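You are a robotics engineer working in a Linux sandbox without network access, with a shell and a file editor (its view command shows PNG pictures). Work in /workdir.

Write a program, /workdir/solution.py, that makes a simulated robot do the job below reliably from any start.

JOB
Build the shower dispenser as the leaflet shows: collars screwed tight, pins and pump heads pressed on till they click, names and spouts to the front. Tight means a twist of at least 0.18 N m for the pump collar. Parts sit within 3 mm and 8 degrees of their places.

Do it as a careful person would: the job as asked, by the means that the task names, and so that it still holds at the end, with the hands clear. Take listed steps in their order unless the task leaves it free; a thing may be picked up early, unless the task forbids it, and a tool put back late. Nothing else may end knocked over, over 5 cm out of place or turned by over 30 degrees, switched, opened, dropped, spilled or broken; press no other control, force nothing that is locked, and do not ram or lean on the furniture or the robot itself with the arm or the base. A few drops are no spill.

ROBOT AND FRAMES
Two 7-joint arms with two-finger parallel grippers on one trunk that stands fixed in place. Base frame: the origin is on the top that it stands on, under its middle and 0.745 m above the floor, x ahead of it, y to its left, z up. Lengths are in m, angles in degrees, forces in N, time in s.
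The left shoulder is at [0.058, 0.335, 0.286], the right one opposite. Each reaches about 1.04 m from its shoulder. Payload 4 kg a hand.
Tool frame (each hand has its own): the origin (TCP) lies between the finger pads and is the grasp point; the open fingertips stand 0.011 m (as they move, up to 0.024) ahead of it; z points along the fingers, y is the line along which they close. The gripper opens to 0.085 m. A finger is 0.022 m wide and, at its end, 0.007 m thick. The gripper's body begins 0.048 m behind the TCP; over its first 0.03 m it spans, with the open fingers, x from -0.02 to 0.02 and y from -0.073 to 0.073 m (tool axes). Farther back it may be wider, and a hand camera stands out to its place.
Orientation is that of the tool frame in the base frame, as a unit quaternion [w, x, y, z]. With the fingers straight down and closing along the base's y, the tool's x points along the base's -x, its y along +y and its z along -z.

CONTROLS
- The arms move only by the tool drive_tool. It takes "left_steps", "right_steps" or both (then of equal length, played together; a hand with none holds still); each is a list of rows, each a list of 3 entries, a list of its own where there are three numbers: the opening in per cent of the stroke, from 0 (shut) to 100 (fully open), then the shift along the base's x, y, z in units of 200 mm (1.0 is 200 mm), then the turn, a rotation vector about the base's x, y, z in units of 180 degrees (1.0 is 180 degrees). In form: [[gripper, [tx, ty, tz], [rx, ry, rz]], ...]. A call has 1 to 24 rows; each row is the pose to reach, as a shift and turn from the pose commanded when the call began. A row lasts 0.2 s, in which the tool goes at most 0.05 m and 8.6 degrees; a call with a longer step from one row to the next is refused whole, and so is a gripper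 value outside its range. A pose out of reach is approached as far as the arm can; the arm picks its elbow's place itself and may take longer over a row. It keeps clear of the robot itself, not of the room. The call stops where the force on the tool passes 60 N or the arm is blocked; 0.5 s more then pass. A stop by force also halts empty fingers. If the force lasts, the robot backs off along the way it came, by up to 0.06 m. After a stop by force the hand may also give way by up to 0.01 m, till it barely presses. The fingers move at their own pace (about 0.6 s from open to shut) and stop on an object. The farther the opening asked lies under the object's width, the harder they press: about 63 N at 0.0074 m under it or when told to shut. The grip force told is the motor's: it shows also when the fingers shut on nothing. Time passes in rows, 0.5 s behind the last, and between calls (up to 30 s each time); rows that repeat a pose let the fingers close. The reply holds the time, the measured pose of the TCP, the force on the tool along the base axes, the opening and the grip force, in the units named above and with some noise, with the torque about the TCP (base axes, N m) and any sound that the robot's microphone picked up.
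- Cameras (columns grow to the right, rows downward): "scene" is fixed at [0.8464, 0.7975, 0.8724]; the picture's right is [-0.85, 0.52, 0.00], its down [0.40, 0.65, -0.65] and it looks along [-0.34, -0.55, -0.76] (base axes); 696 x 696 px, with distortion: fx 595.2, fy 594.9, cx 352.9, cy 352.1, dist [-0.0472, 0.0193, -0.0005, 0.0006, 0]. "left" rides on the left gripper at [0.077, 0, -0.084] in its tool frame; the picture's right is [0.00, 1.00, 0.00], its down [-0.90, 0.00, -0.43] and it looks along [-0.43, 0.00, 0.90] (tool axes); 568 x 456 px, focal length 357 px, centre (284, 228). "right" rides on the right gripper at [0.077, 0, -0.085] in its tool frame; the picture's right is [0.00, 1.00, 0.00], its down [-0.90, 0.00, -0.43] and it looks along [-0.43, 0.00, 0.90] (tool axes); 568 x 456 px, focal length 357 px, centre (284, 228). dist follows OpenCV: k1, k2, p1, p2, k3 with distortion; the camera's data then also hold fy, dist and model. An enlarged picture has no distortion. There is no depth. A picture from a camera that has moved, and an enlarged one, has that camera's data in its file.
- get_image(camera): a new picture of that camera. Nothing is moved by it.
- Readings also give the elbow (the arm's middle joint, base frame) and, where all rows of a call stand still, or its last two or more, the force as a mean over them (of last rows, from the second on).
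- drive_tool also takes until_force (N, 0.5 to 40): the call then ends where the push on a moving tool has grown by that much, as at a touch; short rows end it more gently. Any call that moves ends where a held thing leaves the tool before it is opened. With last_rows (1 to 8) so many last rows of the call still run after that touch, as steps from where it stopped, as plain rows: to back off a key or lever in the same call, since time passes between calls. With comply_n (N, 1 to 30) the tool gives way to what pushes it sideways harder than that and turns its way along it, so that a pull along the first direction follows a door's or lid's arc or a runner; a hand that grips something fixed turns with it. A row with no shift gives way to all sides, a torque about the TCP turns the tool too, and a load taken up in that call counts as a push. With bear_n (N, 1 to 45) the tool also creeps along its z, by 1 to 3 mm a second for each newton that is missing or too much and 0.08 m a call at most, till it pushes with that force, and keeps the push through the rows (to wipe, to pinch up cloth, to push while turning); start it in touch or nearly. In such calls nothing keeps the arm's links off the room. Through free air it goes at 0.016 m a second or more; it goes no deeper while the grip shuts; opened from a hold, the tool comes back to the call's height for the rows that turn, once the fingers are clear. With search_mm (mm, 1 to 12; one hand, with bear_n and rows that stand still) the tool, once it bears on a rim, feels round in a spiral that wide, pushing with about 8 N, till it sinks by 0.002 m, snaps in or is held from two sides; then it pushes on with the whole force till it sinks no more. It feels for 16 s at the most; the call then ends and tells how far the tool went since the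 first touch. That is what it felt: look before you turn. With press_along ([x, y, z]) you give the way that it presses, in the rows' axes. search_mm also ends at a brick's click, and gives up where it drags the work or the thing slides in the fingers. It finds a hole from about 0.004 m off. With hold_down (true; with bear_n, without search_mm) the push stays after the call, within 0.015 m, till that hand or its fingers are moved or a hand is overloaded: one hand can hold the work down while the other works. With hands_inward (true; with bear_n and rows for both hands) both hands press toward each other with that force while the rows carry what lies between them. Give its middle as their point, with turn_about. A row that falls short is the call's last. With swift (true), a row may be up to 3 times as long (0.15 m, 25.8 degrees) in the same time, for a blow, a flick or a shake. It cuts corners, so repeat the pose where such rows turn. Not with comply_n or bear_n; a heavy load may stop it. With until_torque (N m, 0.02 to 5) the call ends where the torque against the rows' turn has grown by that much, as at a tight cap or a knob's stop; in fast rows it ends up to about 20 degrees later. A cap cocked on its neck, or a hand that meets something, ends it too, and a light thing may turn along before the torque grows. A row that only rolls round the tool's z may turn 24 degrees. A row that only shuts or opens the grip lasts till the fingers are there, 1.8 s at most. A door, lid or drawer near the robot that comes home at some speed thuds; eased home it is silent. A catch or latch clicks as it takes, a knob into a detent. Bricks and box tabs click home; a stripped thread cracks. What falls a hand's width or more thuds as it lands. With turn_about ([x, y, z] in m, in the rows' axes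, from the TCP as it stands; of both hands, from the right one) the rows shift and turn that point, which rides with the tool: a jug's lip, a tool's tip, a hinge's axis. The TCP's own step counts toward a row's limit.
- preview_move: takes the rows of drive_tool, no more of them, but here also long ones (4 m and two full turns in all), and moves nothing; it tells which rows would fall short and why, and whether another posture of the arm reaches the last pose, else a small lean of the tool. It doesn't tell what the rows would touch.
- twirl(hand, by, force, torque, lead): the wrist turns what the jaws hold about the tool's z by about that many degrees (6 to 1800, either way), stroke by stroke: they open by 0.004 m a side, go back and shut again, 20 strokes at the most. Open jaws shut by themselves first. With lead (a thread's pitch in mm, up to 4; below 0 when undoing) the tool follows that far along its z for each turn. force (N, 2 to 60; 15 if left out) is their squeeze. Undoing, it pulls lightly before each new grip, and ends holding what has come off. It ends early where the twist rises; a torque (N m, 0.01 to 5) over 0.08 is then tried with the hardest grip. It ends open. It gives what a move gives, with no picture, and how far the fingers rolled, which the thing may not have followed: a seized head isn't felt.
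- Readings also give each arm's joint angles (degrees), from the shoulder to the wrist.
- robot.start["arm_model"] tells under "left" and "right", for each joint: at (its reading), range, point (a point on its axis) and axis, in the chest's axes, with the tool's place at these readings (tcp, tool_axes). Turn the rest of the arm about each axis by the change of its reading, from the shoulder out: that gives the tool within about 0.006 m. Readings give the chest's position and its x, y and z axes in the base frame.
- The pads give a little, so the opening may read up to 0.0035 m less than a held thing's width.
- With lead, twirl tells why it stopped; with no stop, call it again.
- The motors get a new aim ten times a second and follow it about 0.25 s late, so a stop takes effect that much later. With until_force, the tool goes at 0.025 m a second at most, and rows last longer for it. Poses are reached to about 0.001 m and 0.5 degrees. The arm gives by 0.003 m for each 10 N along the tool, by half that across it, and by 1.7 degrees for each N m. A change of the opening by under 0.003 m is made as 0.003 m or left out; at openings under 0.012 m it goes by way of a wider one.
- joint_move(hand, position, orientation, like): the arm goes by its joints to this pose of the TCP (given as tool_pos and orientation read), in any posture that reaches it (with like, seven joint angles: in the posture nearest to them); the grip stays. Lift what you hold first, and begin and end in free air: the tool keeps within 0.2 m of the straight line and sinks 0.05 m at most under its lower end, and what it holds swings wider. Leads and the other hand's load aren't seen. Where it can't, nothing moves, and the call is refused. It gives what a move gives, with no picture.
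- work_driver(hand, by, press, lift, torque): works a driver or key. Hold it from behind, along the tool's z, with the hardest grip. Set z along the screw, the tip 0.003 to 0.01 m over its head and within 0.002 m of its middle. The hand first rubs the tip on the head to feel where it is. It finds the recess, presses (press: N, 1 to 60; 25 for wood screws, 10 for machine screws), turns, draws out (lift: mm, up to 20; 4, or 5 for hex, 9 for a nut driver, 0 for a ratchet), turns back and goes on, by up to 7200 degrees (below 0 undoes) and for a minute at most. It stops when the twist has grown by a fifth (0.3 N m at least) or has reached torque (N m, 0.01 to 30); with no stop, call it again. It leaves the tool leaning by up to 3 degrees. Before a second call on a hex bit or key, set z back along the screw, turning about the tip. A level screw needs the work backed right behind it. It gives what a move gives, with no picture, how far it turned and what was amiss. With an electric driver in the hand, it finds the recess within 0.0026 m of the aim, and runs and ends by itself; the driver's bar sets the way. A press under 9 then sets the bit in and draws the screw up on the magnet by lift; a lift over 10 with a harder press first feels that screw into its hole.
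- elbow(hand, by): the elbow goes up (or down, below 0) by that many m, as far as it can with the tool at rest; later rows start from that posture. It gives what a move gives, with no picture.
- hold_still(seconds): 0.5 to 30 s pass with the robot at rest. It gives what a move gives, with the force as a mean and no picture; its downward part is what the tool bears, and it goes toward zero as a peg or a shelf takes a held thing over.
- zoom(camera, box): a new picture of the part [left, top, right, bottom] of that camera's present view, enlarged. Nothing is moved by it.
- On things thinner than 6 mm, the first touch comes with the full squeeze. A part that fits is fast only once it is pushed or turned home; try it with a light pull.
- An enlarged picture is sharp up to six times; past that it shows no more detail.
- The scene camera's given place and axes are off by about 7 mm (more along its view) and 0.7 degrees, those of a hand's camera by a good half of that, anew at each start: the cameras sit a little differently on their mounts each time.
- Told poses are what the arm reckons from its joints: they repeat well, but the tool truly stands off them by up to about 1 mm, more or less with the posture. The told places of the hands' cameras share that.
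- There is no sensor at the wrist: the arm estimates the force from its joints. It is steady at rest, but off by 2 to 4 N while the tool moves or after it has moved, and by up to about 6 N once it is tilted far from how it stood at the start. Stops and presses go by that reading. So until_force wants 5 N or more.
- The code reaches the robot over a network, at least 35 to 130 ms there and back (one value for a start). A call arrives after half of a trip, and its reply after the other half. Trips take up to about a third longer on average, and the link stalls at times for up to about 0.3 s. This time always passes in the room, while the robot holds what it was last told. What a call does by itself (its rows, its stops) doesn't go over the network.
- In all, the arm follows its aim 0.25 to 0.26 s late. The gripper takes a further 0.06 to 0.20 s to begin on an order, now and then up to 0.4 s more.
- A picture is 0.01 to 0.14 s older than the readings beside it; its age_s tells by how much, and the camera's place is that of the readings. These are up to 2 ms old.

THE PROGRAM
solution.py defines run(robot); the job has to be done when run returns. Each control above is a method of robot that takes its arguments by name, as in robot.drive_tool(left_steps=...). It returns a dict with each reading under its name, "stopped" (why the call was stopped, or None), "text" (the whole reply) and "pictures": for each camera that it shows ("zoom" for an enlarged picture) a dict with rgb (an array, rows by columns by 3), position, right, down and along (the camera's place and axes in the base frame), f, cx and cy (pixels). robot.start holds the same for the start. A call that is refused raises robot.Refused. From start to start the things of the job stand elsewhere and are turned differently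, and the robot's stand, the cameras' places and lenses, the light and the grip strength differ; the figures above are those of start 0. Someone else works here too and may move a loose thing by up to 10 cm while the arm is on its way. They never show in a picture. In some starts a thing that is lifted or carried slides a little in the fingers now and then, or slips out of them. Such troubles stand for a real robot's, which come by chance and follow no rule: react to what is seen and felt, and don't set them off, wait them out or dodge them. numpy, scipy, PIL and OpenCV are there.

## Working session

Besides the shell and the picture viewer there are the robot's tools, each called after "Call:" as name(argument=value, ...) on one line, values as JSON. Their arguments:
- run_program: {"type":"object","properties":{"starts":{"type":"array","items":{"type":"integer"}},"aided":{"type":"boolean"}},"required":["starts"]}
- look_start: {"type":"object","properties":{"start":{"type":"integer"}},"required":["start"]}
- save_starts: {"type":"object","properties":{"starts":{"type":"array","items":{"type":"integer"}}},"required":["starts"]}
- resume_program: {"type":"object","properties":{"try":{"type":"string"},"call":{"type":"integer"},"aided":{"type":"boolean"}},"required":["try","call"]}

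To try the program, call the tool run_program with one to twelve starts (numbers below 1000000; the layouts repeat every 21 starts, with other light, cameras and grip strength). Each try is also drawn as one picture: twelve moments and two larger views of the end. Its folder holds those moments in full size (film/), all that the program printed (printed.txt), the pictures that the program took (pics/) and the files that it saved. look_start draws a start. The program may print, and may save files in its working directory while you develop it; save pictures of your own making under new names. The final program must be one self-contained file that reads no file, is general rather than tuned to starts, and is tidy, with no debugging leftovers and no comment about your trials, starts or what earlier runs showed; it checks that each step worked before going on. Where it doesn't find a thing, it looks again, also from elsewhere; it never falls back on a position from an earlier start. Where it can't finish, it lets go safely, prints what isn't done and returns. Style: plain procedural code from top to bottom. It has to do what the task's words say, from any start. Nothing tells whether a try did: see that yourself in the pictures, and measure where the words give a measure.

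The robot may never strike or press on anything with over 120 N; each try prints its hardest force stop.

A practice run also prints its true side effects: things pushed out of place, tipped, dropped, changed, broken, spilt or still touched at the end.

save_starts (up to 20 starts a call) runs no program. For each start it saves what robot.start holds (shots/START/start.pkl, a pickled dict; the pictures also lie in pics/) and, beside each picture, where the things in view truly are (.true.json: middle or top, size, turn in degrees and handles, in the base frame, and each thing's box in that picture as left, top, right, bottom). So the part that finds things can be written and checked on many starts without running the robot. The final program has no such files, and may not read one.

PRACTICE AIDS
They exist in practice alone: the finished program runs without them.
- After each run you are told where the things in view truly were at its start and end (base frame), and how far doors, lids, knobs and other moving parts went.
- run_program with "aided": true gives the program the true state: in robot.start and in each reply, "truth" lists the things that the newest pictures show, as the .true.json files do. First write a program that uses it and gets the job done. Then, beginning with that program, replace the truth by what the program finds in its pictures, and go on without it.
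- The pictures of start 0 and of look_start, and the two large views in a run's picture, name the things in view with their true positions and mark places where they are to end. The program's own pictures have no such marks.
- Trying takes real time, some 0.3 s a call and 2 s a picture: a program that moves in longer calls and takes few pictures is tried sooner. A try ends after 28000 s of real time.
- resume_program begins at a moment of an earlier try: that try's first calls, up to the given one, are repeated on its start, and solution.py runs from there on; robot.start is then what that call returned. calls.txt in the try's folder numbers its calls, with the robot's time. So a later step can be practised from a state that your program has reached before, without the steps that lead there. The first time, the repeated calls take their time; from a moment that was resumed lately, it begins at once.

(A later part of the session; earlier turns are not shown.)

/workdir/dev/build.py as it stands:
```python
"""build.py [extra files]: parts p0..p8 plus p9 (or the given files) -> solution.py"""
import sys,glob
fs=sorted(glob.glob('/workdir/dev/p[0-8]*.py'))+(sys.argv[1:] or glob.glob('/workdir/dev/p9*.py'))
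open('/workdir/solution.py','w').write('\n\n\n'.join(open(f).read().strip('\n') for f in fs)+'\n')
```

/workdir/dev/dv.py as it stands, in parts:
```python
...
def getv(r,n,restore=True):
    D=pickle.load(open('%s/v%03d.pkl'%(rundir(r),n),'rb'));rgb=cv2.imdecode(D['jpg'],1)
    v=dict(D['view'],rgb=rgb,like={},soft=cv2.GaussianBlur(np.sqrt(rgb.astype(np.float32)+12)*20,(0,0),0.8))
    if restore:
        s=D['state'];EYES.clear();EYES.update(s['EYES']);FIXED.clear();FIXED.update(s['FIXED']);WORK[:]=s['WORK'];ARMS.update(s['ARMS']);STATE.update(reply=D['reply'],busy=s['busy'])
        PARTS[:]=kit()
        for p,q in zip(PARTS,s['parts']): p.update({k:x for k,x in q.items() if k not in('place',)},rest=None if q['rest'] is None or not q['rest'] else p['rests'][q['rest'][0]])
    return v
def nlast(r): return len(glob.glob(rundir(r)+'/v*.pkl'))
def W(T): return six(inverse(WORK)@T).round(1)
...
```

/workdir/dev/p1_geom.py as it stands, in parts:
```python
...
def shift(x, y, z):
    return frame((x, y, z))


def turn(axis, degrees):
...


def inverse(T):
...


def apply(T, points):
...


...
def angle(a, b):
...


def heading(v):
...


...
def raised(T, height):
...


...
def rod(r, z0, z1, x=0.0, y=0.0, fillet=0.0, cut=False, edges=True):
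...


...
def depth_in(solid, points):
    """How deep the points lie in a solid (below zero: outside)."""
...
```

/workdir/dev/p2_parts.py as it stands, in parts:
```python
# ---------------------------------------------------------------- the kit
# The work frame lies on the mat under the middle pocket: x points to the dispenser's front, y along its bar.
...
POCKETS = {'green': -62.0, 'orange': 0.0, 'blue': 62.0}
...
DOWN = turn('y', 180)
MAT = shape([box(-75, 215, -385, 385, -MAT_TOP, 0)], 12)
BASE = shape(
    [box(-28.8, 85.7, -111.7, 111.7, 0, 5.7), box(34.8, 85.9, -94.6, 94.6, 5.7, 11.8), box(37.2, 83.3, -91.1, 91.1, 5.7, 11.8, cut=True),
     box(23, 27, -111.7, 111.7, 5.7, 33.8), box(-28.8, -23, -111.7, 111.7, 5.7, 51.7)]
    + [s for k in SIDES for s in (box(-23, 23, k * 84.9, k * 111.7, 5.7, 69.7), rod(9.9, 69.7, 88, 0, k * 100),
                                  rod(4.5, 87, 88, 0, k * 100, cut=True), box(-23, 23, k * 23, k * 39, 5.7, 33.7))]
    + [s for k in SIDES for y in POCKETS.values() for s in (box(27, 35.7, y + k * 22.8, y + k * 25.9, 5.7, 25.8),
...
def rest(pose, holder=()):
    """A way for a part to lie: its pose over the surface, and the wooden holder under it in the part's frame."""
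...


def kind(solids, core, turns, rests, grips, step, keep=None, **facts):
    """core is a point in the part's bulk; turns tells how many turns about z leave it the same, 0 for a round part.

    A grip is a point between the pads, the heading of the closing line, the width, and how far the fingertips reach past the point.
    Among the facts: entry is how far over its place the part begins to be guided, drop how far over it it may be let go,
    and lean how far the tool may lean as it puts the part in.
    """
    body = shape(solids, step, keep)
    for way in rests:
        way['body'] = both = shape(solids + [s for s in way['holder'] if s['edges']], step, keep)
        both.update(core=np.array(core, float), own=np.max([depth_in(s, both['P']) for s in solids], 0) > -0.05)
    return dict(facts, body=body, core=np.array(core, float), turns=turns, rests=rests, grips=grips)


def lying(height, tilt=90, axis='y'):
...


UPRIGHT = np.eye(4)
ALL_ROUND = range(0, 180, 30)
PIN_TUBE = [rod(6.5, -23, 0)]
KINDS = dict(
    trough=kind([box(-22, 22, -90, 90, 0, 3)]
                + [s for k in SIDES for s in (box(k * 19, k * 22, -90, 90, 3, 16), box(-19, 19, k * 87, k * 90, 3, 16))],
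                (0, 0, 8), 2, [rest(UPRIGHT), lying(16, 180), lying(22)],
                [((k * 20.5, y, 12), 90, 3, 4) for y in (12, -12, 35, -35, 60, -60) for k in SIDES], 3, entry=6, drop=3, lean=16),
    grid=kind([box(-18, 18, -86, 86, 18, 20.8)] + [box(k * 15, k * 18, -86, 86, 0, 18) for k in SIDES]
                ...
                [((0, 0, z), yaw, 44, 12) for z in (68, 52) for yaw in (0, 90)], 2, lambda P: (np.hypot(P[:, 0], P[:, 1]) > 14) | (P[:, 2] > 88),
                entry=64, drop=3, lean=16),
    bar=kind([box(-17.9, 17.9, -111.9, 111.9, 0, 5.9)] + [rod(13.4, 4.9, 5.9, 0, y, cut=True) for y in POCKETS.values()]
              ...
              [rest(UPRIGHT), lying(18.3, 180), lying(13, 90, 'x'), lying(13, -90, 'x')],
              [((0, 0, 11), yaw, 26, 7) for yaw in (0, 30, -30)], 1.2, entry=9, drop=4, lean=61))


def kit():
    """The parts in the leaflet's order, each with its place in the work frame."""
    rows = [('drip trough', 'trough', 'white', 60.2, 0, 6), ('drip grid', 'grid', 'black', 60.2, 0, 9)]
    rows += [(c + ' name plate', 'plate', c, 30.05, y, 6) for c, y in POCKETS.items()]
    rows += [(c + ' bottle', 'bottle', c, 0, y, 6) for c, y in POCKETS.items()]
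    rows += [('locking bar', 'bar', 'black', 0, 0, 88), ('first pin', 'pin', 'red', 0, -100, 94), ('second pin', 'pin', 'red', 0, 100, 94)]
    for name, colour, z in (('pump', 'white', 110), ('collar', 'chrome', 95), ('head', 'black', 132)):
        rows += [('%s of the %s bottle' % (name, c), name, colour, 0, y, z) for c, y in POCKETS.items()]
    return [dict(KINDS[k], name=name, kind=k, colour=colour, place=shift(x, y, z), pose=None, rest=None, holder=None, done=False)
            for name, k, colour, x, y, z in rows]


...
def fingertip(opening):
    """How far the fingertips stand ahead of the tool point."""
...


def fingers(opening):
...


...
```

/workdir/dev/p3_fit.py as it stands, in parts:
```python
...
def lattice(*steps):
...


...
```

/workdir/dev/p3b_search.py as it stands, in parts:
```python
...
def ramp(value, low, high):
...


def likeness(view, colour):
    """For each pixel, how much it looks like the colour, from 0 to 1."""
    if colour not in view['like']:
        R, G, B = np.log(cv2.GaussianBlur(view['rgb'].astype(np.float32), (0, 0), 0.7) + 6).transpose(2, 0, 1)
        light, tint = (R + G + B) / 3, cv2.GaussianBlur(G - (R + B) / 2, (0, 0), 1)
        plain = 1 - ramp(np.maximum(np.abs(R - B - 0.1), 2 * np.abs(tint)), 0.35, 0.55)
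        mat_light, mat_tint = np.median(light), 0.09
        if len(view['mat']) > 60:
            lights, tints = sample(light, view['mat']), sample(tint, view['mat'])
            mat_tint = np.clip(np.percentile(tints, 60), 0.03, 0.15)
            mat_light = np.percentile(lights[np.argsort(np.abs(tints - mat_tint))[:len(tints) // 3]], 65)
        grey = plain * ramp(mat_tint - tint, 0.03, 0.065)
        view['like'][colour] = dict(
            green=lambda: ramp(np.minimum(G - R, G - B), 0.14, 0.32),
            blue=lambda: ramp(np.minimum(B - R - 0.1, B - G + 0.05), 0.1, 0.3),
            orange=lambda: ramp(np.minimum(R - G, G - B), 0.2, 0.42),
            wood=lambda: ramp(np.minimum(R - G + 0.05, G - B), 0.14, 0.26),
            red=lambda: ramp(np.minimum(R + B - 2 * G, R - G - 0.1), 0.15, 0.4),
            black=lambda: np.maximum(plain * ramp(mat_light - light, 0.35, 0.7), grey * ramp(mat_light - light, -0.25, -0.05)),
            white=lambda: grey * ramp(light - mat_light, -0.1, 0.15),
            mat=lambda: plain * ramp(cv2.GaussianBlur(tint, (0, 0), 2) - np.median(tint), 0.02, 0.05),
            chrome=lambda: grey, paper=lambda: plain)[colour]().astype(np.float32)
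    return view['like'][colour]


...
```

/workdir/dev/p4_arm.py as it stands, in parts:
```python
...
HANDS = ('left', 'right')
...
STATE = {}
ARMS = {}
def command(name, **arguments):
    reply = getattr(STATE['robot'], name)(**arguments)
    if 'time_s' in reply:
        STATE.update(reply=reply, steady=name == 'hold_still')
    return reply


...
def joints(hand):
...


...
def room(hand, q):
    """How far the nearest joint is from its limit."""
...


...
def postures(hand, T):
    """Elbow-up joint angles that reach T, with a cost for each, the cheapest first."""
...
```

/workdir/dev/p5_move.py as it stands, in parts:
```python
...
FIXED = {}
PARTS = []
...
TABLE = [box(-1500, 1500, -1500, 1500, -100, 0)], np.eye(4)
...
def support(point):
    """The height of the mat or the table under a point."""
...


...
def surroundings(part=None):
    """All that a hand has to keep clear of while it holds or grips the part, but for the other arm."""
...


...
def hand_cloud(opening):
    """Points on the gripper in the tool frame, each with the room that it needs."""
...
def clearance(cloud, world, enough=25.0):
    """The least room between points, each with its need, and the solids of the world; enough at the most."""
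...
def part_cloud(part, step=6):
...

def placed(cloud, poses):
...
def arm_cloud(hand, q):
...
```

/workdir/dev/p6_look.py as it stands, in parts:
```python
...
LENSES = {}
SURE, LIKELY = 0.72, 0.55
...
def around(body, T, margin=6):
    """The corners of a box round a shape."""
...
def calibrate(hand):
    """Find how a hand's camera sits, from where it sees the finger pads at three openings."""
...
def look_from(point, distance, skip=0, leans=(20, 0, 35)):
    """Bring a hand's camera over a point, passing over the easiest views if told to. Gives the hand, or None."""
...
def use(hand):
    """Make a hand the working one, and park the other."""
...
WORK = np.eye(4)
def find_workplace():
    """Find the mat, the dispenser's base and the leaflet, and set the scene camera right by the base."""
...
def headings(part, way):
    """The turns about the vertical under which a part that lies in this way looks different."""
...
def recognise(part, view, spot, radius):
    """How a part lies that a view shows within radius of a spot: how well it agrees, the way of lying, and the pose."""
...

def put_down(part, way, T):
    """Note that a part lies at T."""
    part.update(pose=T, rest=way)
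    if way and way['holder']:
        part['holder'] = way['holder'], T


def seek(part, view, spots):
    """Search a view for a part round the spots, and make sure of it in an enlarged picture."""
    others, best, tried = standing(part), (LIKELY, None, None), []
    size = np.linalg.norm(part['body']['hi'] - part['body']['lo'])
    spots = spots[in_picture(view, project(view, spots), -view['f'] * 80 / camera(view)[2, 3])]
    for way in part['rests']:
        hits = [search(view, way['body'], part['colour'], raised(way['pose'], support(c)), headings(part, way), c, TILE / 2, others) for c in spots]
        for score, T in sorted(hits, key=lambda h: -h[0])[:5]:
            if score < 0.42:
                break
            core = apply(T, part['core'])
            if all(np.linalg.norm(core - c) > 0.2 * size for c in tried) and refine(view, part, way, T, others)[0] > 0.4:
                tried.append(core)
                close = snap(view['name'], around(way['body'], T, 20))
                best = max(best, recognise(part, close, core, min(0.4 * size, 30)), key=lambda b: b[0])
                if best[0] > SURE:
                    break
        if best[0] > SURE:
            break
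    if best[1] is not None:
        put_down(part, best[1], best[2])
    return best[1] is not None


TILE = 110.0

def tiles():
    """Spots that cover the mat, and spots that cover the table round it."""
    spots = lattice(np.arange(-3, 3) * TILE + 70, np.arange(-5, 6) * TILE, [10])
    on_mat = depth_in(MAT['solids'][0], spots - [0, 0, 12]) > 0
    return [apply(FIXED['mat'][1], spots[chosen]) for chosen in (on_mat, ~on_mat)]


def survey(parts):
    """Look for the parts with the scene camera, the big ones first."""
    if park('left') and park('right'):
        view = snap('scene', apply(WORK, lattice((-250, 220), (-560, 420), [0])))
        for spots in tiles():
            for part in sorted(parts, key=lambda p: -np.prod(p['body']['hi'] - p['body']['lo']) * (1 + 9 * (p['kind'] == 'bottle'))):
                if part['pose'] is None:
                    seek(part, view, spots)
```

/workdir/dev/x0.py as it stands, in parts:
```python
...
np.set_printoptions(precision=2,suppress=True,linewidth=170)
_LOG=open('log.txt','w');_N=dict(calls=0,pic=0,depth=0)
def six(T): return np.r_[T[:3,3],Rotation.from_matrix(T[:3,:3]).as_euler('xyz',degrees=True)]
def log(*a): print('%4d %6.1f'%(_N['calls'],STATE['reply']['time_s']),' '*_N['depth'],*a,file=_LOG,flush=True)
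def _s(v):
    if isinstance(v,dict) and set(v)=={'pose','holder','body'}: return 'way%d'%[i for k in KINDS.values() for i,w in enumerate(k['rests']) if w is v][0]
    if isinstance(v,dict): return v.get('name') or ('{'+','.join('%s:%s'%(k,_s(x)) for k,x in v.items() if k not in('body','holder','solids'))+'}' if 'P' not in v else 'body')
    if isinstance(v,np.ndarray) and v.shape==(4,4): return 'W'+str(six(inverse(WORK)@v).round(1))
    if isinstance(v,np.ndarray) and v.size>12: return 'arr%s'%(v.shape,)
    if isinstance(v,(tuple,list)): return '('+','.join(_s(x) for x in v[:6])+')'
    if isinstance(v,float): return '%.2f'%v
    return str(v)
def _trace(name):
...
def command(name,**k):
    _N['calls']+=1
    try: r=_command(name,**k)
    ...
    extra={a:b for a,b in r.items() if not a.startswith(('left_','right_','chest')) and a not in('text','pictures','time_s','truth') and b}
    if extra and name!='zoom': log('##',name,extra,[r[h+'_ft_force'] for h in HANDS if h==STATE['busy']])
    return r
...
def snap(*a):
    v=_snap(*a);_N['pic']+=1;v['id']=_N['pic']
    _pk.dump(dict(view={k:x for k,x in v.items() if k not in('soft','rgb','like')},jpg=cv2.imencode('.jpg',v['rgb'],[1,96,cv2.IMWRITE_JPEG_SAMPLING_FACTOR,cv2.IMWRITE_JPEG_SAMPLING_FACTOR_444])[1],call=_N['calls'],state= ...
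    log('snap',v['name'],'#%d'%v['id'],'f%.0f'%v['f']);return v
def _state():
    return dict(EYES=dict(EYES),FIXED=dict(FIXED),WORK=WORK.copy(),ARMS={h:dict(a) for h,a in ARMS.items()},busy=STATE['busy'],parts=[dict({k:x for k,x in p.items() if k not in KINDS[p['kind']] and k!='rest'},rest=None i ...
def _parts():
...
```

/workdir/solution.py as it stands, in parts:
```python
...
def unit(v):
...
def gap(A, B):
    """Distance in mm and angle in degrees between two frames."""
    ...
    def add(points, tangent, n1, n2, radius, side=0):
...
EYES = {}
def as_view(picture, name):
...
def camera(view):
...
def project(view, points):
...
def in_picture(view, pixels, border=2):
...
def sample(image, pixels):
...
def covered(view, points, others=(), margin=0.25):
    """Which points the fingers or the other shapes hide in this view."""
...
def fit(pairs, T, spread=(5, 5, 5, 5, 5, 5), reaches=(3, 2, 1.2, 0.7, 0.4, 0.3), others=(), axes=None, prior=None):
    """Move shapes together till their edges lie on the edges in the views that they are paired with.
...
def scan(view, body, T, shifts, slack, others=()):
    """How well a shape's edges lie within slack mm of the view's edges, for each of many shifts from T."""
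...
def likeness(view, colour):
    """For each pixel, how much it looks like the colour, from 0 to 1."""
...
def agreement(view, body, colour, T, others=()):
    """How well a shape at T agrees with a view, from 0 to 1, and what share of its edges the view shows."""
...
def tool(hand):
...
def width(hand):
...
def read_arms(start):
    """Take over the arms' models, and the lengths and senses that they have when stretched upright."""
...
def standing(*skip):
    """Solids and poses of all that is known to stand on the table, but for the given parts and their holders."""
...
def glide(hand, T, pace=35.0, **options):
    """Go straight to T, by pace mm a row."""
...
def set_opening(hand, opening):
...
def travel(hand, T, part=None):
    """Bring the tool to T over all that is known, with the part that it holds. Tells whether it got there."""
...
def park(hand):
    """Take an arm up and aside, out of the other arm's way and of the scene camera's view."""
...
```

View /workdir/m.png

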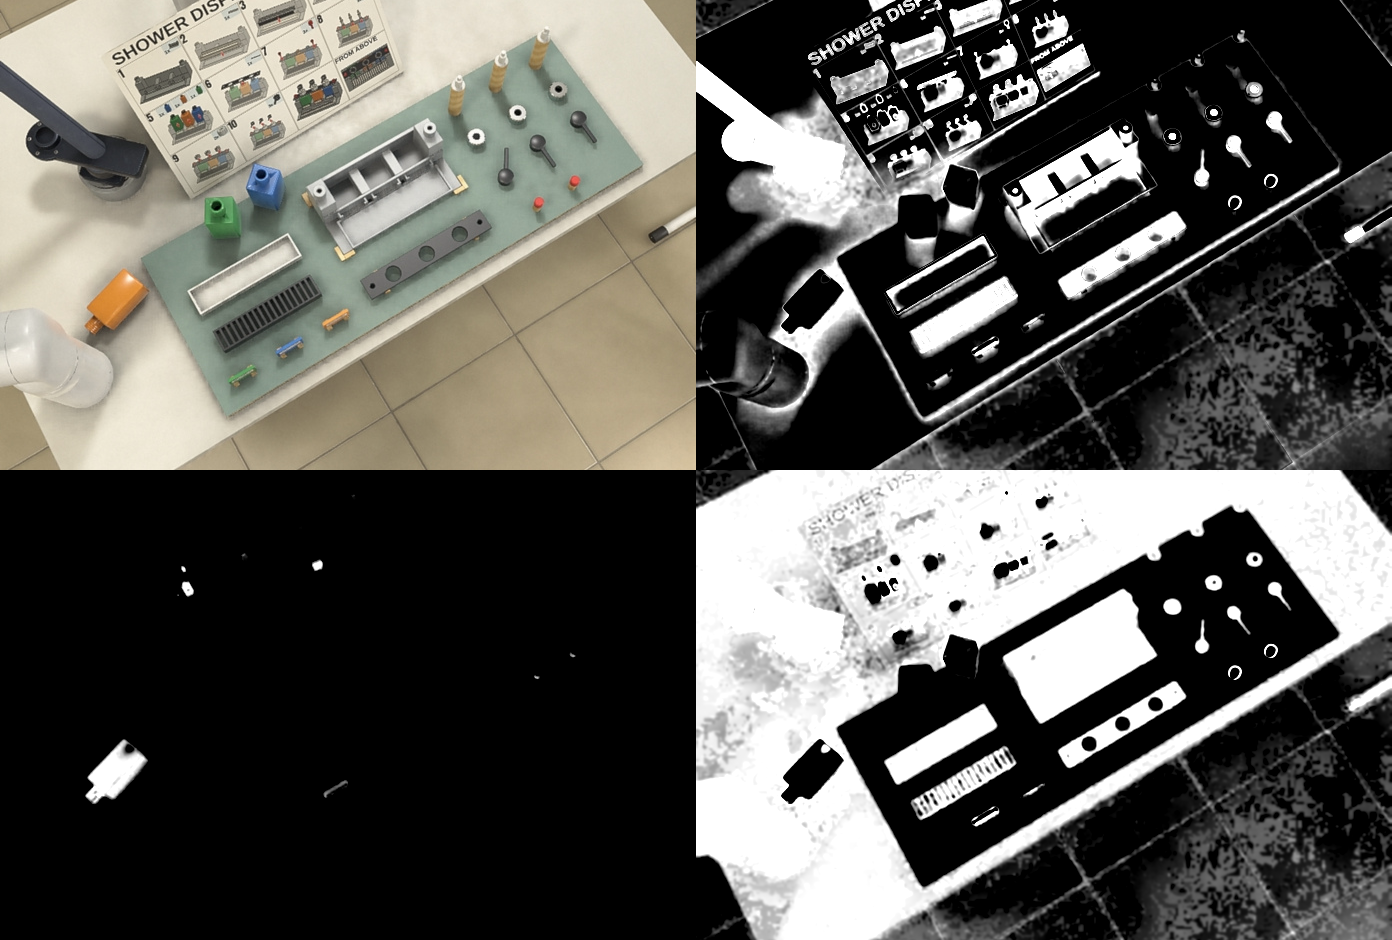

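```bash
cd /workdir; cat > dev/sub.py <<'EOF'
def sub(f,a,b):
    f='/workdir/dev/'+f;s=open(f).read(); assert s.count(a)==1,(f,a,s.count(a)); open(f,'w').write(s.replace(a,b))
def between_(f,a,b,new):
    f='/workdir/dev/'+f;s=open(f).read();i=s.index(a);j=s.index(b,i) if b else len(s);open(f,'w').write(s[:i]+new+s[j:])
EOF
python - <<'EOF'
exec(open('/workdir/dev/sub.py').read())
sub('p3b_search.py',"ramp(np.minimum(R - G, G - B), 0.2, 0.42)","ramp(np.minimum(R - G, G - B), 0.13, 0.3)")
between_('p6_look.py','def tiles():','def survey','''def tiles():
    """Spots that cover the mat, and spots that cover the table round it."""
    spots = WORK[:3, 3] + TILE * lattice(range(-7, 8), range(-7, 8), [0])
    outside = -depth_in(MAT['solids'][0], apply(inverse(FIXED['mat'][1]), spots))
    return spots[outside < 70], spots[(outside >= 70) & (outside < 290)]


''')
sub('p2_parts.py','''entry=9, drop=4, lean=61))
''','''entry=9, drop=4, lean=61),
    tube=kind([rod(6.5, 0, 23), rod(3.6, 21, 23, cut=True)], (0, 0, 12), 0, [rest(UPRIGHT)], [], 1))
''')
between_('p2_parts.py','def kit():','# ------','''def new_part(name, kind_name, colour, place=None, onto=None):
    return dict(KINDS[kind_name], name=name, kind=kind_name, colour=colour, place=place, onto=onto,
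                pose=None, rest=None, holder=None, grip=None, done=False, failed=set())


def kit():
    """The parts in the leaflet's order, each with its place in the work frame and the part that it goes onto."""
    trough = new_part('drip trough', 'trough', 'white', shift(60.2, 0, 6))
    parts = [trough, new_part('drip grid', 'grid', 'black', shift(60.2, 0, 9), trough)]
    parts += [new_part(c + ' name plate', 'plate', c, shift(30.05, y, 6)) for c, y in POCKETS.items()]
    row = [new_part(c + ' bottle', 'bottle', c, shift(0, y, 6)) for c, y in POCKETS.items()]
    parts += row + [new_part('locking bar', 'bar', 'black', shift(0, 0, 88))]
    parts += [new_part(name + ' pin', 'pin', 'red', shift(0, y, 94)) for name, y in (('first', -100), ('second', 100))]
    for name, colour, z in (('pump', 'white', 110), ('collar', 'chrome', 95), ('head', 'black', 132)):
        layer = [new_part('%s of the %s bottle' % (name, c), name, colour, shift(0, POCKETS[c], z), onto) for c, onto in zip(POCKETS, row)]
        parts, row = parts + layer, layer if name == 'pump' else row
    return parts


''')
sub('p2_parts.py',"entry=64, drop=3, lean=16","entry=64, drop=3, lean=46")
sub('p4_arm.py',"        STATE.update(reply=reply, steady=name == 'hold_still')\n","        STATE.update(reply=reply, steady=name == 'hold_still')\n")
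sub('x0.py',"if k not in KINDS[p['kind']] and k!='rest'}","if k not in KINDS[p['kind']] and k not in('rest','onto')}")
sub('x0.py',"    if isinstance(v,(tuple,list))","    if isinstance(v,list) and len(v)>5: return 'list'\n    if isinstance(v,(tuple,list))")
EOF
cat > dev/p7_plan.py <<'EOF'
# ---------------------------------------------------------------- planning

HOVER = 70.0
LET_GO = 4.5
PAD_SPOTS = ((0, 99, 0), (0, 2.5, 1.5), (7, 4, 1.2), (-7, 4, 1.2), (9.5, 1.3, 3), (-9.5, 1.3, 3))
GRASPS = {}
PLANNED = {}


def grasps(part):
    """All the ways to hold a part: the tool's poses and the fingertips' corners in the part's frame, the widths and the costs."""
    if part['kind'] not in GRASPS:
        rows = []
        for (point, yaw, across, depth), flip, tilt, (aside, deepest, extra) in itertools.product(part['grips'], (0, 180), range(-180, 180, 15), PAD_SPOTS):
            G = shift(*point) @ turn('z', yaw + flip) @ DOWN @ turn('y', tilt) @ shift(aside, 0, min(depth, deepest) - fingertip(across))
            tips = apply(G, lattice((-11, 11), (-across / 2, across / 2), [fingertip(across)]))
            rows.append((G, tips, across, extra + np.linalg.norm(point - part['core']) / 25 + across / 30))
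        GRASPS[part['kind']] = [np.array(column) for column in zip(*rows)]
    return GRASPS[part['kind']]


def once(function, T, *arguments):
    """Work a thing out for a tool pose only once while a plan is made."""
    key = (function, (T[:3].round(2) + 0.0).tobytes()) + tuple(a for a in arguments if isinstance(a, (str, float)))
    if key not in PLANNED:
        PLANNED[key] = function(T, *arguments)
    return PLANNED[key]


def hand_room(T, across, opening, world):
    """The least room for a hand that comes to T along its fingers and closes there from opening to across."""
    there = np.vstack([hand_cloud(opening), hand_cloud(across + 2)[::2]])
    least = clearance(placed(there, [T]), world, 5.0)
    if least < 0:
        return least
    return min(least, clearance(placed(hand_cloud(opening)[::2], [T @ shift(0, 0, -back) for back in (12, 35, HOVER)]), world, 5.0))


def way_in(T, across, world):
    """How wide to open for a grasp, and what the lack of room costs; None where there is no room."""
    options = []
    for spare in (16, 10, 6):
        least = hand_room(T, across, across + spare, world)
        if least > 0.35:
            options.append((1.5 / (0.5 + least) + 8 / spare, across + spare))
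        if least > 0.9 or least < -6:
            break
    return min(options, default=None)


def release_height(T, across, drop, world):
    """How far over the pose T the hand has room to let go; None where that is more than drop."""
    height = 0.0
    while height <= drop:
        least = hand_room(raised(T, height), across, across + LET_GO, world)
        if least > 0.45:
            return height
        height += max(0.8 - least, 0.7)
    return None


def arm_cost(T, hand, world):
    """What the easiest posture costs in which the arm reaches T and keeps clear."""
    other = [([rod(55, 0, 720, *ARMS[HANDS[hand == 'left']]['shoulder'][:2])], np.eye(4))]
    for q, cost in itertools.islice(zip(*postures(hand, T)), 8):
        if clearance(arm_cloud(hand, q), world + other, 1.0) > 0:
            return cost + 0.3 * np.abs(q - joints(hand)).max() / 90
    return np.inf


def lift_height(part):
    """How far a part has to rise to be out of its holder, or out of the dispenser."""
    if part['rest'] is None:
        return part['entry'] + 15
    return 15 + max([s['hi'][2] - part['body']['lo'][2] for s in part['rest']['holder']] + [10])


def goals_at(part, T, way=None):
    """The poses that leave a part the same as at T; way is how it lies there, None in its place."""
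    limits = dict(entry=10, drop=2.0, lean=77) if way else {key: part[key] for key in ('entry', 'drop', 'lean')}
    return [dict(limits, pose=T @ turn('z', yaw), way=way) for yaw in np.arange(0, 360, 360 / (part['turns'] or 12))]


def landing(part, hand, G, across, goal, world):
    """What it costs to put a part that is held by G at a goal, and how high over it to let go."""
    T = goal['pose'] @ G
    height = once(release_height, T, float(across), float(goal['drop']), world)
    if height is None:
        return np.inf, None
    return height / 8 + max(once(arm_cost, raised(T, up), hand, world) for up in (0, goal['entry'] + 35)), height


def best_leg(part, T, lift, goals, world, bound=np.inf):
    """The cheapest way, under the bound, to take a part that lies at T to one of the goals; None if there is none."""
    G, tips, across, price = grasps(part)
    upward = T[2, :3] @ G[:, :3, :3]
    usable = np.flatnonzero((upward[:, 2] < -0.22) & (np.abs(upward[:, 1]) < 0.6)
                            & (apply(T, tips)[..., 2].min(1) > support(apply(T, part['core'])) + 0.3))
    ends = np.array([goal['pose'][2, :3] for goal in goals]) @ G[usable, :3, :3]
    leans = [np.degrees(np.arccos(np.clip(-z, -1, 1))) for z in (upward[usable, 2:], ends[..., 2])]
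    plain = price[usable, None] + sum(lean / 20 + (lean / 45) ** 2 for lean in leans)
    plain[(leans[1] > goals[0]['lean']) | (np.abs(ends[..., 1]) > 0.15)] = np.inf
    best, with_part = None, world + [(part['body']['solids'], T)]
    for row, column in zip(*np.unravel_index(np.argsort(plain, axis=None), plain.shape)):
        i, goal = usable[row], goals[column]
        if plain[row, column] + 0.8 >= bound:
            break
        hold = T @ G[i]
        opening = once(way_in, hold, float(across[i]), str(T[:3].round(1)), with_part) if False else once(way_in, hold, float(across[i]), with_part)
        for hand in HANDS * (opening is not None):
            cost = plain[row, column] + opening[0] + (hand != STATE['busy']) + 6 * ((hand, i) in part['failed'])
            if cost < bound:
                cost += max(once(arm_cost, pose, hand, world) for pose in (hold, hold @ shift(0, 0, -HOVER), raised(hold, lift)))
            if cost < bound:
                more, height = landing(part, hand, G[i], across[i], goal, world)
                if cost + more < bound:
                    bound = cost + more
                    best = dict(cost=bound, hand=hand, index=i, G=G[i], across=across[i], opening=opening[1], goal=goal, height=height)
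    return best


def free_spots(world, count=2):
    """Places on the mat that have the most room round them."""
    spots = apply(FIXED['mat'][1], lattice(range(-20, 170, 25), range(-330, 331, 30), [0]))
    things = [thing for thing in world if thing is not FIXED['mat'] and thing is not TABLE]
    worth = np.array([clearance(np.column_stack([p + [[0, 0, 5], [0, 0, 40]], [0, 0]]), things, 95.0) for p in spots])
    worth -= 0.04 * np.linalg.norm(spots - WORK[:3, 3], axis=1)
    chosen = []
    for _ in range(count):
        chosen.append(spots[worth.argmax()])
        worth[np.linalg.norm(spots - chosen[-1], axis=1) < 130] = -1e3
    return chosen


def stopovers(part, world):
    """Poses on the mat in which a part could be put down on its way, each with its way of lying."""
    cloud, things = part_cloud(part), [thing for thing in world if thing is not FIXED['mat'] and thing is not TABLE]
    for spot, way in itertools.product(free_spots(world), part['rests']):
        if not way['holder'] and not way.get('rare'):
            core = apply(way['pose'], part['core'])
            for yaw in headings(part, way)[::4]:
                T = shift(*spot) @ turn('z', yaw + heading(WORK[:, 0])) @ shift(-core[0], -core[1], 0) @ way['pose']
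                points = placed(cloud, [T])
                if clearance(points, things) > 6 and all(support(p) for p in points[::40, :3]):
                    yield T, way


def plan(part):
    """The next leg of a part's way: straight to its place, or else to a stopover from which it can go on."""
    PLANNED.clear()
    world, home, lift = surroundings(part), goals_at(part, WORK @ part['place']), lift_height(part)
    best = best_leg(part, part['pose'], lift, home, world)
    bound = best['cost'] - 8 if best else np.inf
    for T, way in stopovers(part, world) if bound > 8 else ():
        first = best_leg(part, part['pose'], lift, goals_at(part, T, way), world, bound - 3)
        if first:
            second = best_leg(part, T, 25, home, world, bound - first['cost'])
            cost = first['cost'] + (second['cost'] if second else 40 + angle(T[:3, 2], [0, 0, 1]) / 3)
            if cost < bound:
                best, bound = first, cost
    return best
EOF
sed -i 's/opening = once(way_in, hold, float(across\[i\]), str(T\[:3\].round(1)), with_part) if False else once/opening = once/' dev/p7_plan.py
sed -i "s/for p,q in zip(PARTS,s\['parts'\]): p.update/PARTS.extend(new_part('tube','tube','wood') for _ in s['parts'][len(PARTS):])\n        for p,q in zip(PARTS,s['parts']): p.update/" dev/dv.py
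cat > dev/tp.py <<'EOF'
exec(open('/workdir/dev/dv.py').read())
for r in sys.argv[1:]:
    getv(r,nlast(r));print('==',r)
    for p in PARTS:
        if p['pose'] is None or p['place'] is None: continue
        for leg_no in range(4):
            t=time.time();leg=plan(p)
            if not leg: print(p['name'],'NO PLAN',W(p['pose']),'%.1fs'%(time.time()-t));break
            a=p['pose']@leg['G'];b=leg['goal']['pose']@leg['G']
            f=lambda T:'%s lean%2.0f x%4.0f'%(W(T)[:3].round(),angle(T[:3,2],[0,0,-1]),heading((inverse(WORK)@T)[:,0]))
            print('%-14s'%p['name'][:14],leg['hand'][0],'c%.1f'%leg['cost'],'open',leg['opening'],f(a),'->',f(b),'h%.1f'%leg['height'],'STOP' if leg['goal']['way'] else '','%.1fs'%(time.time()-t))
            STATE['busy']=leg['hand'];p.update(pose=leg['goal']['pose'],rest=leg['goal']['way'])
            if not leg['goal']['way']: break
        p.update(pose=WORK@p['place'],rest=None)
EOF
python dev/tp.py 012_start1 012_start8
```

```text
== 012_start1
drip trough    l c3.2 open 19.0 [  53. -248.   32.] lean 0 x -90 -> [81. 12. 38.] lean 0 x -90 h0.0  0.4s
drip grid      l c4.1 open 52.0 [ 107. -260.   35.] lean 0 x -90 -> [60.  0. 44.] lean 0 x -90 h6.2  0.7s
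green name pla r c4.6 open 21.0 [ 170. -339.   45.] lean 0 x  90 -> [ 30. -62.  51.] lean 0 x  90 h7.5  0.6s
orange name pl l c4.5 open 21.0 [ 170. -175.   45.] lean 0 x -90 -> [30.  0. 51.] lean 0 x -90 h7.5  0.8s
blue name plat l c4.1 open 21.0 [ 170. -257.   45.] lean 0 x -90 -> [30. 62. 51.] lean 0 x -90 h7.5  0.3s
green bottle   l c4.5 open 60.0 [ -35. -257.   78.] lean 0 x   0 -> [  0. -62.  84.] lean 0 x -90 h0.0  0.4s
orange bottle  r c13.5 open 60.0 [ -10. -481.   15.] lean60 x  66 -> [ 0. -5. 82.] lean30 x -90 h0.0  0.6s
blue bottle    l c5.5 open 60.0 [ -35. -175.   78.] lean 0 x   1 -> [ 0. 62. 84.] lean 0 x -90 h0.0  0.9s
locking bar    l c3.3 open 52.0 [155.  -1.  32.] lean 0 x -90 -> [  0.   0. 110.] lean 0 x -90 h0.8  0.2s
first pin      l c2.4 open 31.0 [180. 195.  48.] lean 0 x  60 -> [   0. -100.  120.] lean 0 x  30 h0.0  0.4s
second pin     l c2.6 open 31.0 [175. 247.  27.] lean 0 x -63 -> [  50. -336.   27.] lean 0 x  60 h0.0 STOP 8.4s
second pin     l c11.4 open 31.0 [  56. -324.   24.] lean60 x-120 -> [  0. 116. 114.] lean30 x  90 h5.3  0.8s
pump of the gr l c2.4 open 28.0 [-35. 175. 126.] lean 0 x -30 -> [  0. -62. 138.] lean 0 x  30 h0.0  0.4s
pump of the or l c2.3 open 28.0 [-35. 257. 126.] lean 0 x -30 -> [  0.   0. 138.] lean 0 x  30 h0.0  0.3s
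pump of the bl l c2.3 open 28.0 [-35. 339. 126.] lean 0 x   0 -> [  0.  62. 138.] lean 0 x  60 h0.0  0.3s
collar of the  l c3.0 open 45.0 [ 12. 254.  27.] lean 0 x -30 -> [  0. -62. 122.] lean 0 x  30 h0.0  0.3s
collar of the  l c2.9 open 45.0 [ 30. 339.  27.] lean 0 x -30 -> [  0.   0. 122.] lean 0 x  60 h0.0  0.2s
collar of the  l c2.9 open 45.0 [ 30. 175.  27.] lean 0 x  30 -> [  0.  62. 122.] lean 0 x  60 h0.0  0.3s
head of the gr l c2.8 open 42.0 [ 90. 340.  28.] lean 0 x  -1 -> [  0. -62. 160.] lean 0 x  -0 h0.0  0.2s
head of the or l c2.8 open 42.0 [ 90. 175.  28.] lean 0 x  30 -> [  0.   0. 160.] lean 0 x  30 h0.0  0.1s
head of the bl l c2.7 open 42.0 [ 90. 257.  28.] lean 0 x  -1 -> [  0.  62. 160.] lean 0 x  -0 h0.0  0.1s
== 012_start8
drip trough    l c3.3 open 19.0 [  54. -248.   32.] lean 0 x  90 -> [81. 12. 38.] lean 0 x  90 h0.0  0.4s
drip grid      l c4.3 open 52.0 [ 107. -260.   35.] lean 0 x  90 -> [60.  0. 44.] lean 0 x  90 h6.2  0.6s
green name pla l c3.7 open 21.0 [ 170. -339.   45.] lean 0 x  90 -> [ 30. -62.  51.] lean 0 x  90 h7.5  0.6s
orange name pl l c3.6 open 21.0 [ 170. -175.   45.] lean 0 x  90 -> [30.  0. 51.] lean 0 x  90 h7.5  0.5s
blue name plat l c3.6 open 21.0 [ 170. -257.   45.] lean 0 x  90 -> [30. 62. 51.] lean 0 x  90 h7.5  0.4s
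green bottle   l c5.4 open 60.0 [ -10. -449.   28.] lean 0 x  93 -> [  25. -294.   40.] lean 0 x-120 h0.0 STOP 6.7s
green bottle   l c11.4 open 60.0 [  40. -268.   29.] lean45 x  60 -> [ -0. -55.  81.] lean45 x -90 h0.0  0.4s
orange bottle  l c4.7 open 60.0 [ -79. -382.   78.] lean 0 x   2 -> [ 0.  0. 84.] lean 0 x  90 h0.0  0.4s
blue bottle    l c4.6 open 60.0 [ -35. -175.   78.] lean 0 x -90 -> [ 0. 62. 84.] lean 0 x  90 h0.0  0.4s
locking bar    l c3.4 open 52.0 [155.   0.  32.] lean 0 x  90 -> [  0.   0. 110.] lean 0 x  90 h0.8  0.1s
first pin      l c2.6 open 31.0 [180. 195.  48.] lean 0 x  45 -> [  -0. -100.  120.] lean 0 x  30 h0.0  0.4s
second pin     l c2.9 open 31.0 [180. 265.  48.] lean 0 x 105 -> [ -0. 100. 120.] lean 0 x  60 h0.0  0.4s
pump of the gr l c2.5 open 28.0 [-35. 257. 126.] lean 0 x  75 -> [  0. -62. 138.] lean 0 x  30 h0.0  0.3s
pump of the or l c2.5 open 28.0 [-35. 175. 126.] lean 0 x  75 -> [  0.   0. 138.] lean 0 x  30 h0.0  0.3s
pump of the bl l c2.4 open 28.0 [-35. 339. 126.] lean 0 x  75 -> [  0.  62. 138.] lean 0 x  60 h0.0  0.3s
collar of the  l c3.1 open 45.0 [ 30. 257.  27.] lean 0 x  45 -> [  0. -62. 122.] lean 0 x  30 h0.0  0.3s
collar of the  l c3.0 open 45.0 [ 30. 340.  27.] lean 0 x  45 -> [  0.   0. 122.] lean 0 x  60 h0.0  0.3s
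collar of the  l c11.6 open 45.0 [  73. -112.   33.] lean45 x  89 -> [ -9.  78. 115.] lean45 x 120 h4.2  1.0s
head of the gr l c2.9 open 42.0 [ 90. 340.  28.] lean 0 x  29 -> [  0. -62. 160.] lean 0 x  30 h0.0  0.2s
head of the or l c2.9 open 42.0 [ 90. 258.  28.] lean 0 x  30 -> [  0.   0. 160.] lean 0 x  30 h0.0  0.2s
head of the bl l c2.9 open 42.0 [ 94. 152.  28.] lean 0 x 107 -> [  0.  62. 160.] lean 0 x  30 h0.0  0.3s
```

```bash
cd /workdir; cat > dev/p8_work.py <<'EOF'
# ---------------------------------------------------------------- picking up

def inspect(part, hand):
    """Look at a part from where the hand stands and note how it lies. Tells whether it is where it was thought to be."""
    before = part['pose']
    view = snap(hand, around(part['body'], before, 22))
    score, way, T = recognise(part, view, apply(before, part['core']), 12)
    if score < SURE or part['rest'] is None:
        free = fit([(view, part['body'])], before, (3, 3, 3, 5, 5, 5), others=standing(part))[0]
        agrees = agreement(view, part['body'], part['colour'], free, standing(part))[0]
        if agrees > score + 0.1 * (part['rest'] is not None):
            score, way, T = agrees, None, free
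    if score > LIKELY:
        put_down(part, way, T, view)
        return True
    part['pose'] = None
    seek(part, snap(hand), before[:3, 3] + TILE * lattice((-1, 0, 1), (-1, 0, 1), [0]))
    return False


def find(part):
    """Look for a part that is not where it was: with the scene camera, then from above."""
    survey([part])
    for skip, y in itertools.product((0, 4), (0, -250, 250, -480, 480)):
        if part['pose'] is None:
            hand = look_from(apply(WORK, [50, y, 0]), 380, skip)
            if hand:
                view = snap(hand)
                any(seek(part, view, spots) for spots in tiles())
    return part['pose'] is not None


def open_to(hand, opening):
    if abs(opening - ARMS[hand]['opening']) > 2:
        set_opening(hand, opening)


def back_off(hand):
    """Draw the hand back along its fingers."""
    T = ARMS[hand]['aim']
    return glide(hand, T @ shift(0, 0, -20), 10) or glide(hand, T @ shift(0, 0, -HOVER))


def come_over(part):
    """Plan a part's next leg, and bring the hand over the part till a close look bears the plan out. Gives the leg, or None."""
    seen = False
    for _ in range(6):
        leg = plan(part) if part['pose'] is not None or find(part) else None
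        if leg is None:
            return None
        hand, hover = leg['hand'], part['pose'] @ leg['G'] @ shift(0, 0, -HOVER)
        far, turned = gap(tool(hand), hover)
        if seen and far < 15 and turned < 12:
            return leg
        open_to(hand, leg['opening'])
        arrived = use(hand) and travel(hand, hover)
        if not arrived:
            part['failed'].add((hand, leg['index']))
        seen = arrived and inspect(part, hand)
    return None


def take(part, leg):
    """Grip a part and lift it. Tells whether the hand has it."""
    hand, across, hold = leg['hand'], leg['across'], part['pose'] @ leg['G']
    open_to(hand, leg['opening'])
    stopped = glide(hand, hold @ shift(0, 0, -30), 20) or glide(hand, hold, 4.5, until_force=7)
    missed = apply(inverse(hold), tool(hand)[:3, 3])
    if missed[2] > -1.5:
        set_opening(hand, across - part['squeeze'])
        if across - 4 < width(hand) < across + 3:
            lift = lift_height(part)
            part.update(grip=shift(-missed[0], 0, -missed[2]) @ inverse(leg['G']), pose=None)
            T = ARMS[hand]['aim']
            return not (glide(hand, raised(T, 12), 6) or glide(hand, raised(T, lift), 25))
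        set_opening(hand, leg['opening'])
    part['failed'].add((hand, leg['index']))
    back_off(hand)
    return False


# ---------------------------------------------------------------- putting down

def held(part, view):
    return view['tool'] @ part['grip']


def look_in_hand(part, view):
    """See how a part sits in the fingers. Tells whether it is there."""
    body, axes, expected = part['body'], view['tool'], held(part, view)
    T = fit([(view, body)], expected, (1.5, 0.3, 0.5, 0.7, 1.5, 1), (1.5, 1.2, 0.8, 0.5, 0.3, 0.3), axes=axes)[0]
    score = agreement(view, body, part['colour'], T)[0]
    if score < SURE or gap(T, expected)[0] > 1.5:
        shifts = lattice(range(-8, 9), [0], range(-10, 15)) @ axes[:3, :3].T
        pivot = axes @ shift(0, 0, 14)
        turned = [pivot @ turn('y', tilt) @ inverse(pivot) @ expected for tilt in range(-30, 31, 3)]
        scores = np.array([scan(view, body, U, shifts, 0.8) for U in turned]) - 0.004 * np.linalg.norm(shifts, axis=1)
        for row in np.argsort(-scores.max(1))[:4]:
            U = shift(*shifts[scores[row].argmax()]) @ turned[row]
            U = fit([(view, body)], U, (3, 0.3, 3, 0.7, 4, 1), (1.5, 1.2, 0.8, 0.5, 0.3, 0.3), axes=axes)[0]
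            agrees = agreement(view, body, part['colour'], U)[0] - 0.03
            if agrees > score:
                score, T = agrees, U
    if score > 0.4:
        part['grip'] = inverse(axes) @ T
    return score > 0.4


def sight_base(views, hiding):
    """The pose of the dispenser's base as a hand's camera sees it from where it stands."""
    others = [thing for thing in hiding if thing is not FIXED['base']]
    return fit([(view, BASE) for view in views], WORK, (3, 3, 1.5, 0.15, 0.15, 1), (2.5, 1.8, 1.2, 0.8, 0.5, 0.4), others)[0]


def sight_place(part, hand):
    """Look at a held part and at its place. Gives the shift from where the place was thought to be, or None if the part is gone."""
    place, below = WORK @ part['place'], part['onto']
    mouth = raised(place, min(part['entry'], 30))
    wide = snap(hand, around(BASE, WORK))
    close = snap(hand, np.vstack([around(part['body'], tool(hand) @ part['grip']), around(part['body'], mouth)]))
    if not look_in_hand(part, close):
        return None
    in_hand = [(part['body']['solids'], held(part, close))]
    error = sight_base([wide, close], standing() + in_hand) @ inverse(WORK)
    if below:
        expected = error @ below['pose']
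        T = fit([(close, below['body'])], expected, (2, 2, 0.1, 0.2, 0.2, 0.5), (2, 1.5, 1, 0.6, 0.4, 0.3), standing(below) + in_hand)[0]
        top = [0, 0, below['body']['hi'][2]]
        error = shift(*(apply(T, top) - apply(error @ WORK @ below['place'], top))[:2], 0) @ error
    return error


def choose_goal(part, leg):
    """Keep a leg's goal if the part can go there as it now sits in the fingers, or else choose a stopover. Tells whether there is one."""
    PLANNED.clear()
    world, G = surroundings(part), inverse(part['grip'])
    stops = (goal for T, way in stopovers(part, world) for goal in goals_at(part, T, way))
    for goals in ([leg['goal']], stops):
        options = [(*landing(part, leg['hand'], G, leg['across'], goal, world), goal) for goal in goals if (goal['pose'] @ G)[2, 2] < -0.22]
        cost, height, goal = min(options, key=lambda o: o[0] + angle((o[2]['pose'] @ G)[:3, 2], [0, 0, -1]) / 20, default=(np.inf, 0, None))
        if cost < np.inf:
            leg.update(goal=goal, height=height)
            return True
    return False


def let_go(hand, across):
    set_opening(hand, across + LET_GO)
    back_off(hand)


def put(part, leg):
    """Carry a part to its leg's goal and let it go there. Tells whether that was done."""
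    hand = leg['hand']
    for attempt in range(5):
        goal = leg['goal']
        if not travel(hand, raised(goal['pose'] @ inverse(part['grip']), goal['entry'] + 30), part):
            return False
        if goal['way']:
            error = np.eye(4) if look_in_hand(part, snap(hand, around(part['body'], tool(hand) @ part['grip'], 15))) else None
        else:
            error = sight_place(part, hand)
        if error is None or not choose_goal(part, leg):
            return False
        if leg['goal'] is not goal:
            continue
        T = error @ goal['pose'] @ inverse(part['grip'])
        if glide(hand, raised(T, goal['entry'] + 6), 12):
            return False
        glide(hand, raised(T, leg['height']), 4, until_force=7)
        short = tool(hand)[2, 3] - T[2, 3]
        log('short', short)
        if short < goal['drop'] + 1:
            let_go(hand, leg['across'])
            part['grip'] = None
            put_down(part, goal['way'], goal['pose'])
            return True
        glide(hand, raised(T, goal['entry'] + 30), 15)
    return False


def measure(part, hand):
    """Look at a part that was put into the dispenser, and note its pose. Gives how far it is off its place, in mm and degrees."""
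    expected = part['pose']
    wide, close = snap(hand, around(BASE, WORK)), snap(hand, around(part['body'], expected, 12))
    error = sight_base([wide, close], standing()) @ inverse(WORK)
    T = fit([(close, part['body'])], error @ expected, (1, 1, 5, 3, 3, 3), others=standing(part))[0]
    log('measure', _s(inverse(error) @ T), _s(error @ WORK), agreement(close, part['body'], part['colour'], T, standing(part)))
    part['pose'] = inverse(error) @ T
    return gap(part['pose'], expected)
EOF
python - <<'EOF'
exec(open('/workdir/dev/sub.py').read())
sub('p6_look.py','''def put_down(part, way, T):
    """Note that a part lies at T."""
    part.update(pose=T, rest=way)
    if way and way['holder']:
        part['holder'] = way['holder'], T
''','''def read_label(part, view, T):
    """Of the four poses in which a name plate fills the same room as at T, the one that has its label where the view shows it."""
    eye, options = camera(view)[:3, 3], []
    before = WORK if part['pose'] is None else part['pose']
    for flip in (np.eye(4), turn('z', 180), turn('x', 180), turn('y', 180)):
        U = T @ shift(0, 0, 15) @ flip @ shift(0, 0, -15)
        facing = unit(apply(inverse(U), eye) - [0, 0, 15])[0]
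        points = lattice([2.9 * np.sign(facing)], range(-15, 16, 2), LABEL_ROWS + [30 - z for z in LABEL_ROWS])
        pixels = project(view, apply(U, points))
        shown = in_picture(view, pixels) & ~covered(view, apply(U, points), standing(part) + [part['holder']] * bool(part['holder']))
        wrong = np.abs(1 - sample(likeness(view, part['colour']), pixels) - (facing > 0) * (points[:, 2] > 15))
        options.append((ramp(abs(facing), 0.15, 0.35) * np.mean(wrong * shown) + gap(U, before)[1] / 2000, U))
    return min(options, key=lambda option: option[0])[1]


def put_down(part, way, T, view=None):
    """Note that a part lies at T."""
    if way and way['holder']:
        part['holder'] = way['holder'], T
    part.update(pose=read_label(part, view, T) if view and part['kind'] == 'plate' else T, rest=way)
''')
sub('p6_look.py',"others, best, tried = standing(part), (LIKELY, None, None), []","others, best, tried = standing(part), (LIKELY, None), []")
sub('p6_look.py',"best = max(best, recognise(part, close, core, min(0.4 * size, 30)), key=lambda b: b[0])","best = max(best, recognise(part, close, core, min(0.4 * size, 30)) + (close,), key=lambda b: b[0])")
sub('p6_look.py',"put_down(part, best[1], best[2])","put_down(part, *best[1:])")
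sub('p2_parts.py',"PIN_TUBE = ","LABEL_ROWS = [19, 21, 23]\nPIN_TUBE = ")
sub('p2_parts.py',"return dict(facts, body=body","return dict({'squeeze': 8, **facts}, body=body")
sub('p2_parts.py',"entry=64, drop=3, lean=46","entry=64, drop=3, lean=46, squeeze=5")
EOF
cat > dev/x1.py <<'EOF'
for _n in 'calibrate travel look_from find_workplace recognise seek survey inspect find take put look_in_hand sight_place choose_goal set_opening'.split(): _trace(_n)
_plan=plan
def plan(p):
    t=_tm.process_time();l=_plan(p)
    log('plan',p['name'],l and (l['hand'],'%.1f'%l['cost'],l['opening'],_s(p['pose']@l['G']),_s(l['goal']['pose']@l['G']),'%.1f'%l['height'],bool(l['goal']['way'])),'cpu%.1f'%(_tm.process_time()-t));return l
def begin(robot):
    STATE.update(robot=robot,reply=robot.start,steady=False,busy='left');read_arms(robot.start)
    LENSES.update({n:as_view(p,n) for n,p in robot.start['pictures'].items()});PARTS[:]=kit()
    for h in HANDS: glide(h,raised(tool(h),430-tool(h)[2,3]))
    for h in HANDS: park(h)
    for h in HANDS: calibrate(h);log(six(EYES[h]))
    assert find_workplace()
    log(six(WORK),six(EYES['scene']),_s(FIXED['mat'][1]),_s(FIXED['leaflet'][1]))
    survey(PARTS)
    tubes=[new_part('tube','tube','wood') for p in PARTS if p['kind']=='pin' and not p['holder']]
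    for t in tubes: t['done']=True
    PARTS.extend(tubes)
    if tubes: survey(tubes)
    _parts()
def run(robot):
    begin(robot)
    for part in PARTS[:10]:
        log('=====',part['name'])
        for attempt in range(3):
            leg=come_over(part)
            if not leg: return
            if take(part,leg):
                if not put(part,leg): return
                if not leg['goal']['way']:
                    log(measure(part,leg['hand']));break
    print('cpu',_tm.process_time())
EOF
python - <<'EOF'
exec(open('/workdir/dev/sub.py').read())
sub('x0.py',"""    if extra and name!='zoom': log('##',name,extra,[r[h+'_ft_force'] for h in HANDS if h==STATE['busy']])""","""    h=STATE['busy']
    if name not in('zoom',): print(_N['calls'],name,{a:b for a,b in k.items() if 'steps' not in a},r['text'],file=_TXT,flush=True)
    extra={a:b for a,b in extra.items() if 'joints allow' not in a}
    if extra and name!='zoom': log('##',name,extra,r[h+'_ft_force'],r[h+'_gripper_width'],r[h+'_gripper_force'])
    if r.get('truth'): _N['truth']=r['truth']""")
sub('x0.py',"_LOG=open('log.txt','w');","_LOG=open('log.txt','w');_TXT=open('texts.txt','w');")
sub('x0.py',"call=_N['calls'],","call=_N['calls'],truth=_N.get('truth'),")
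EOF
python dev/build.py dev/x0.py dev/x1.py; python -c "import ast;ast.parse(open('solution.py').read())"
```

```text
(no output)
```

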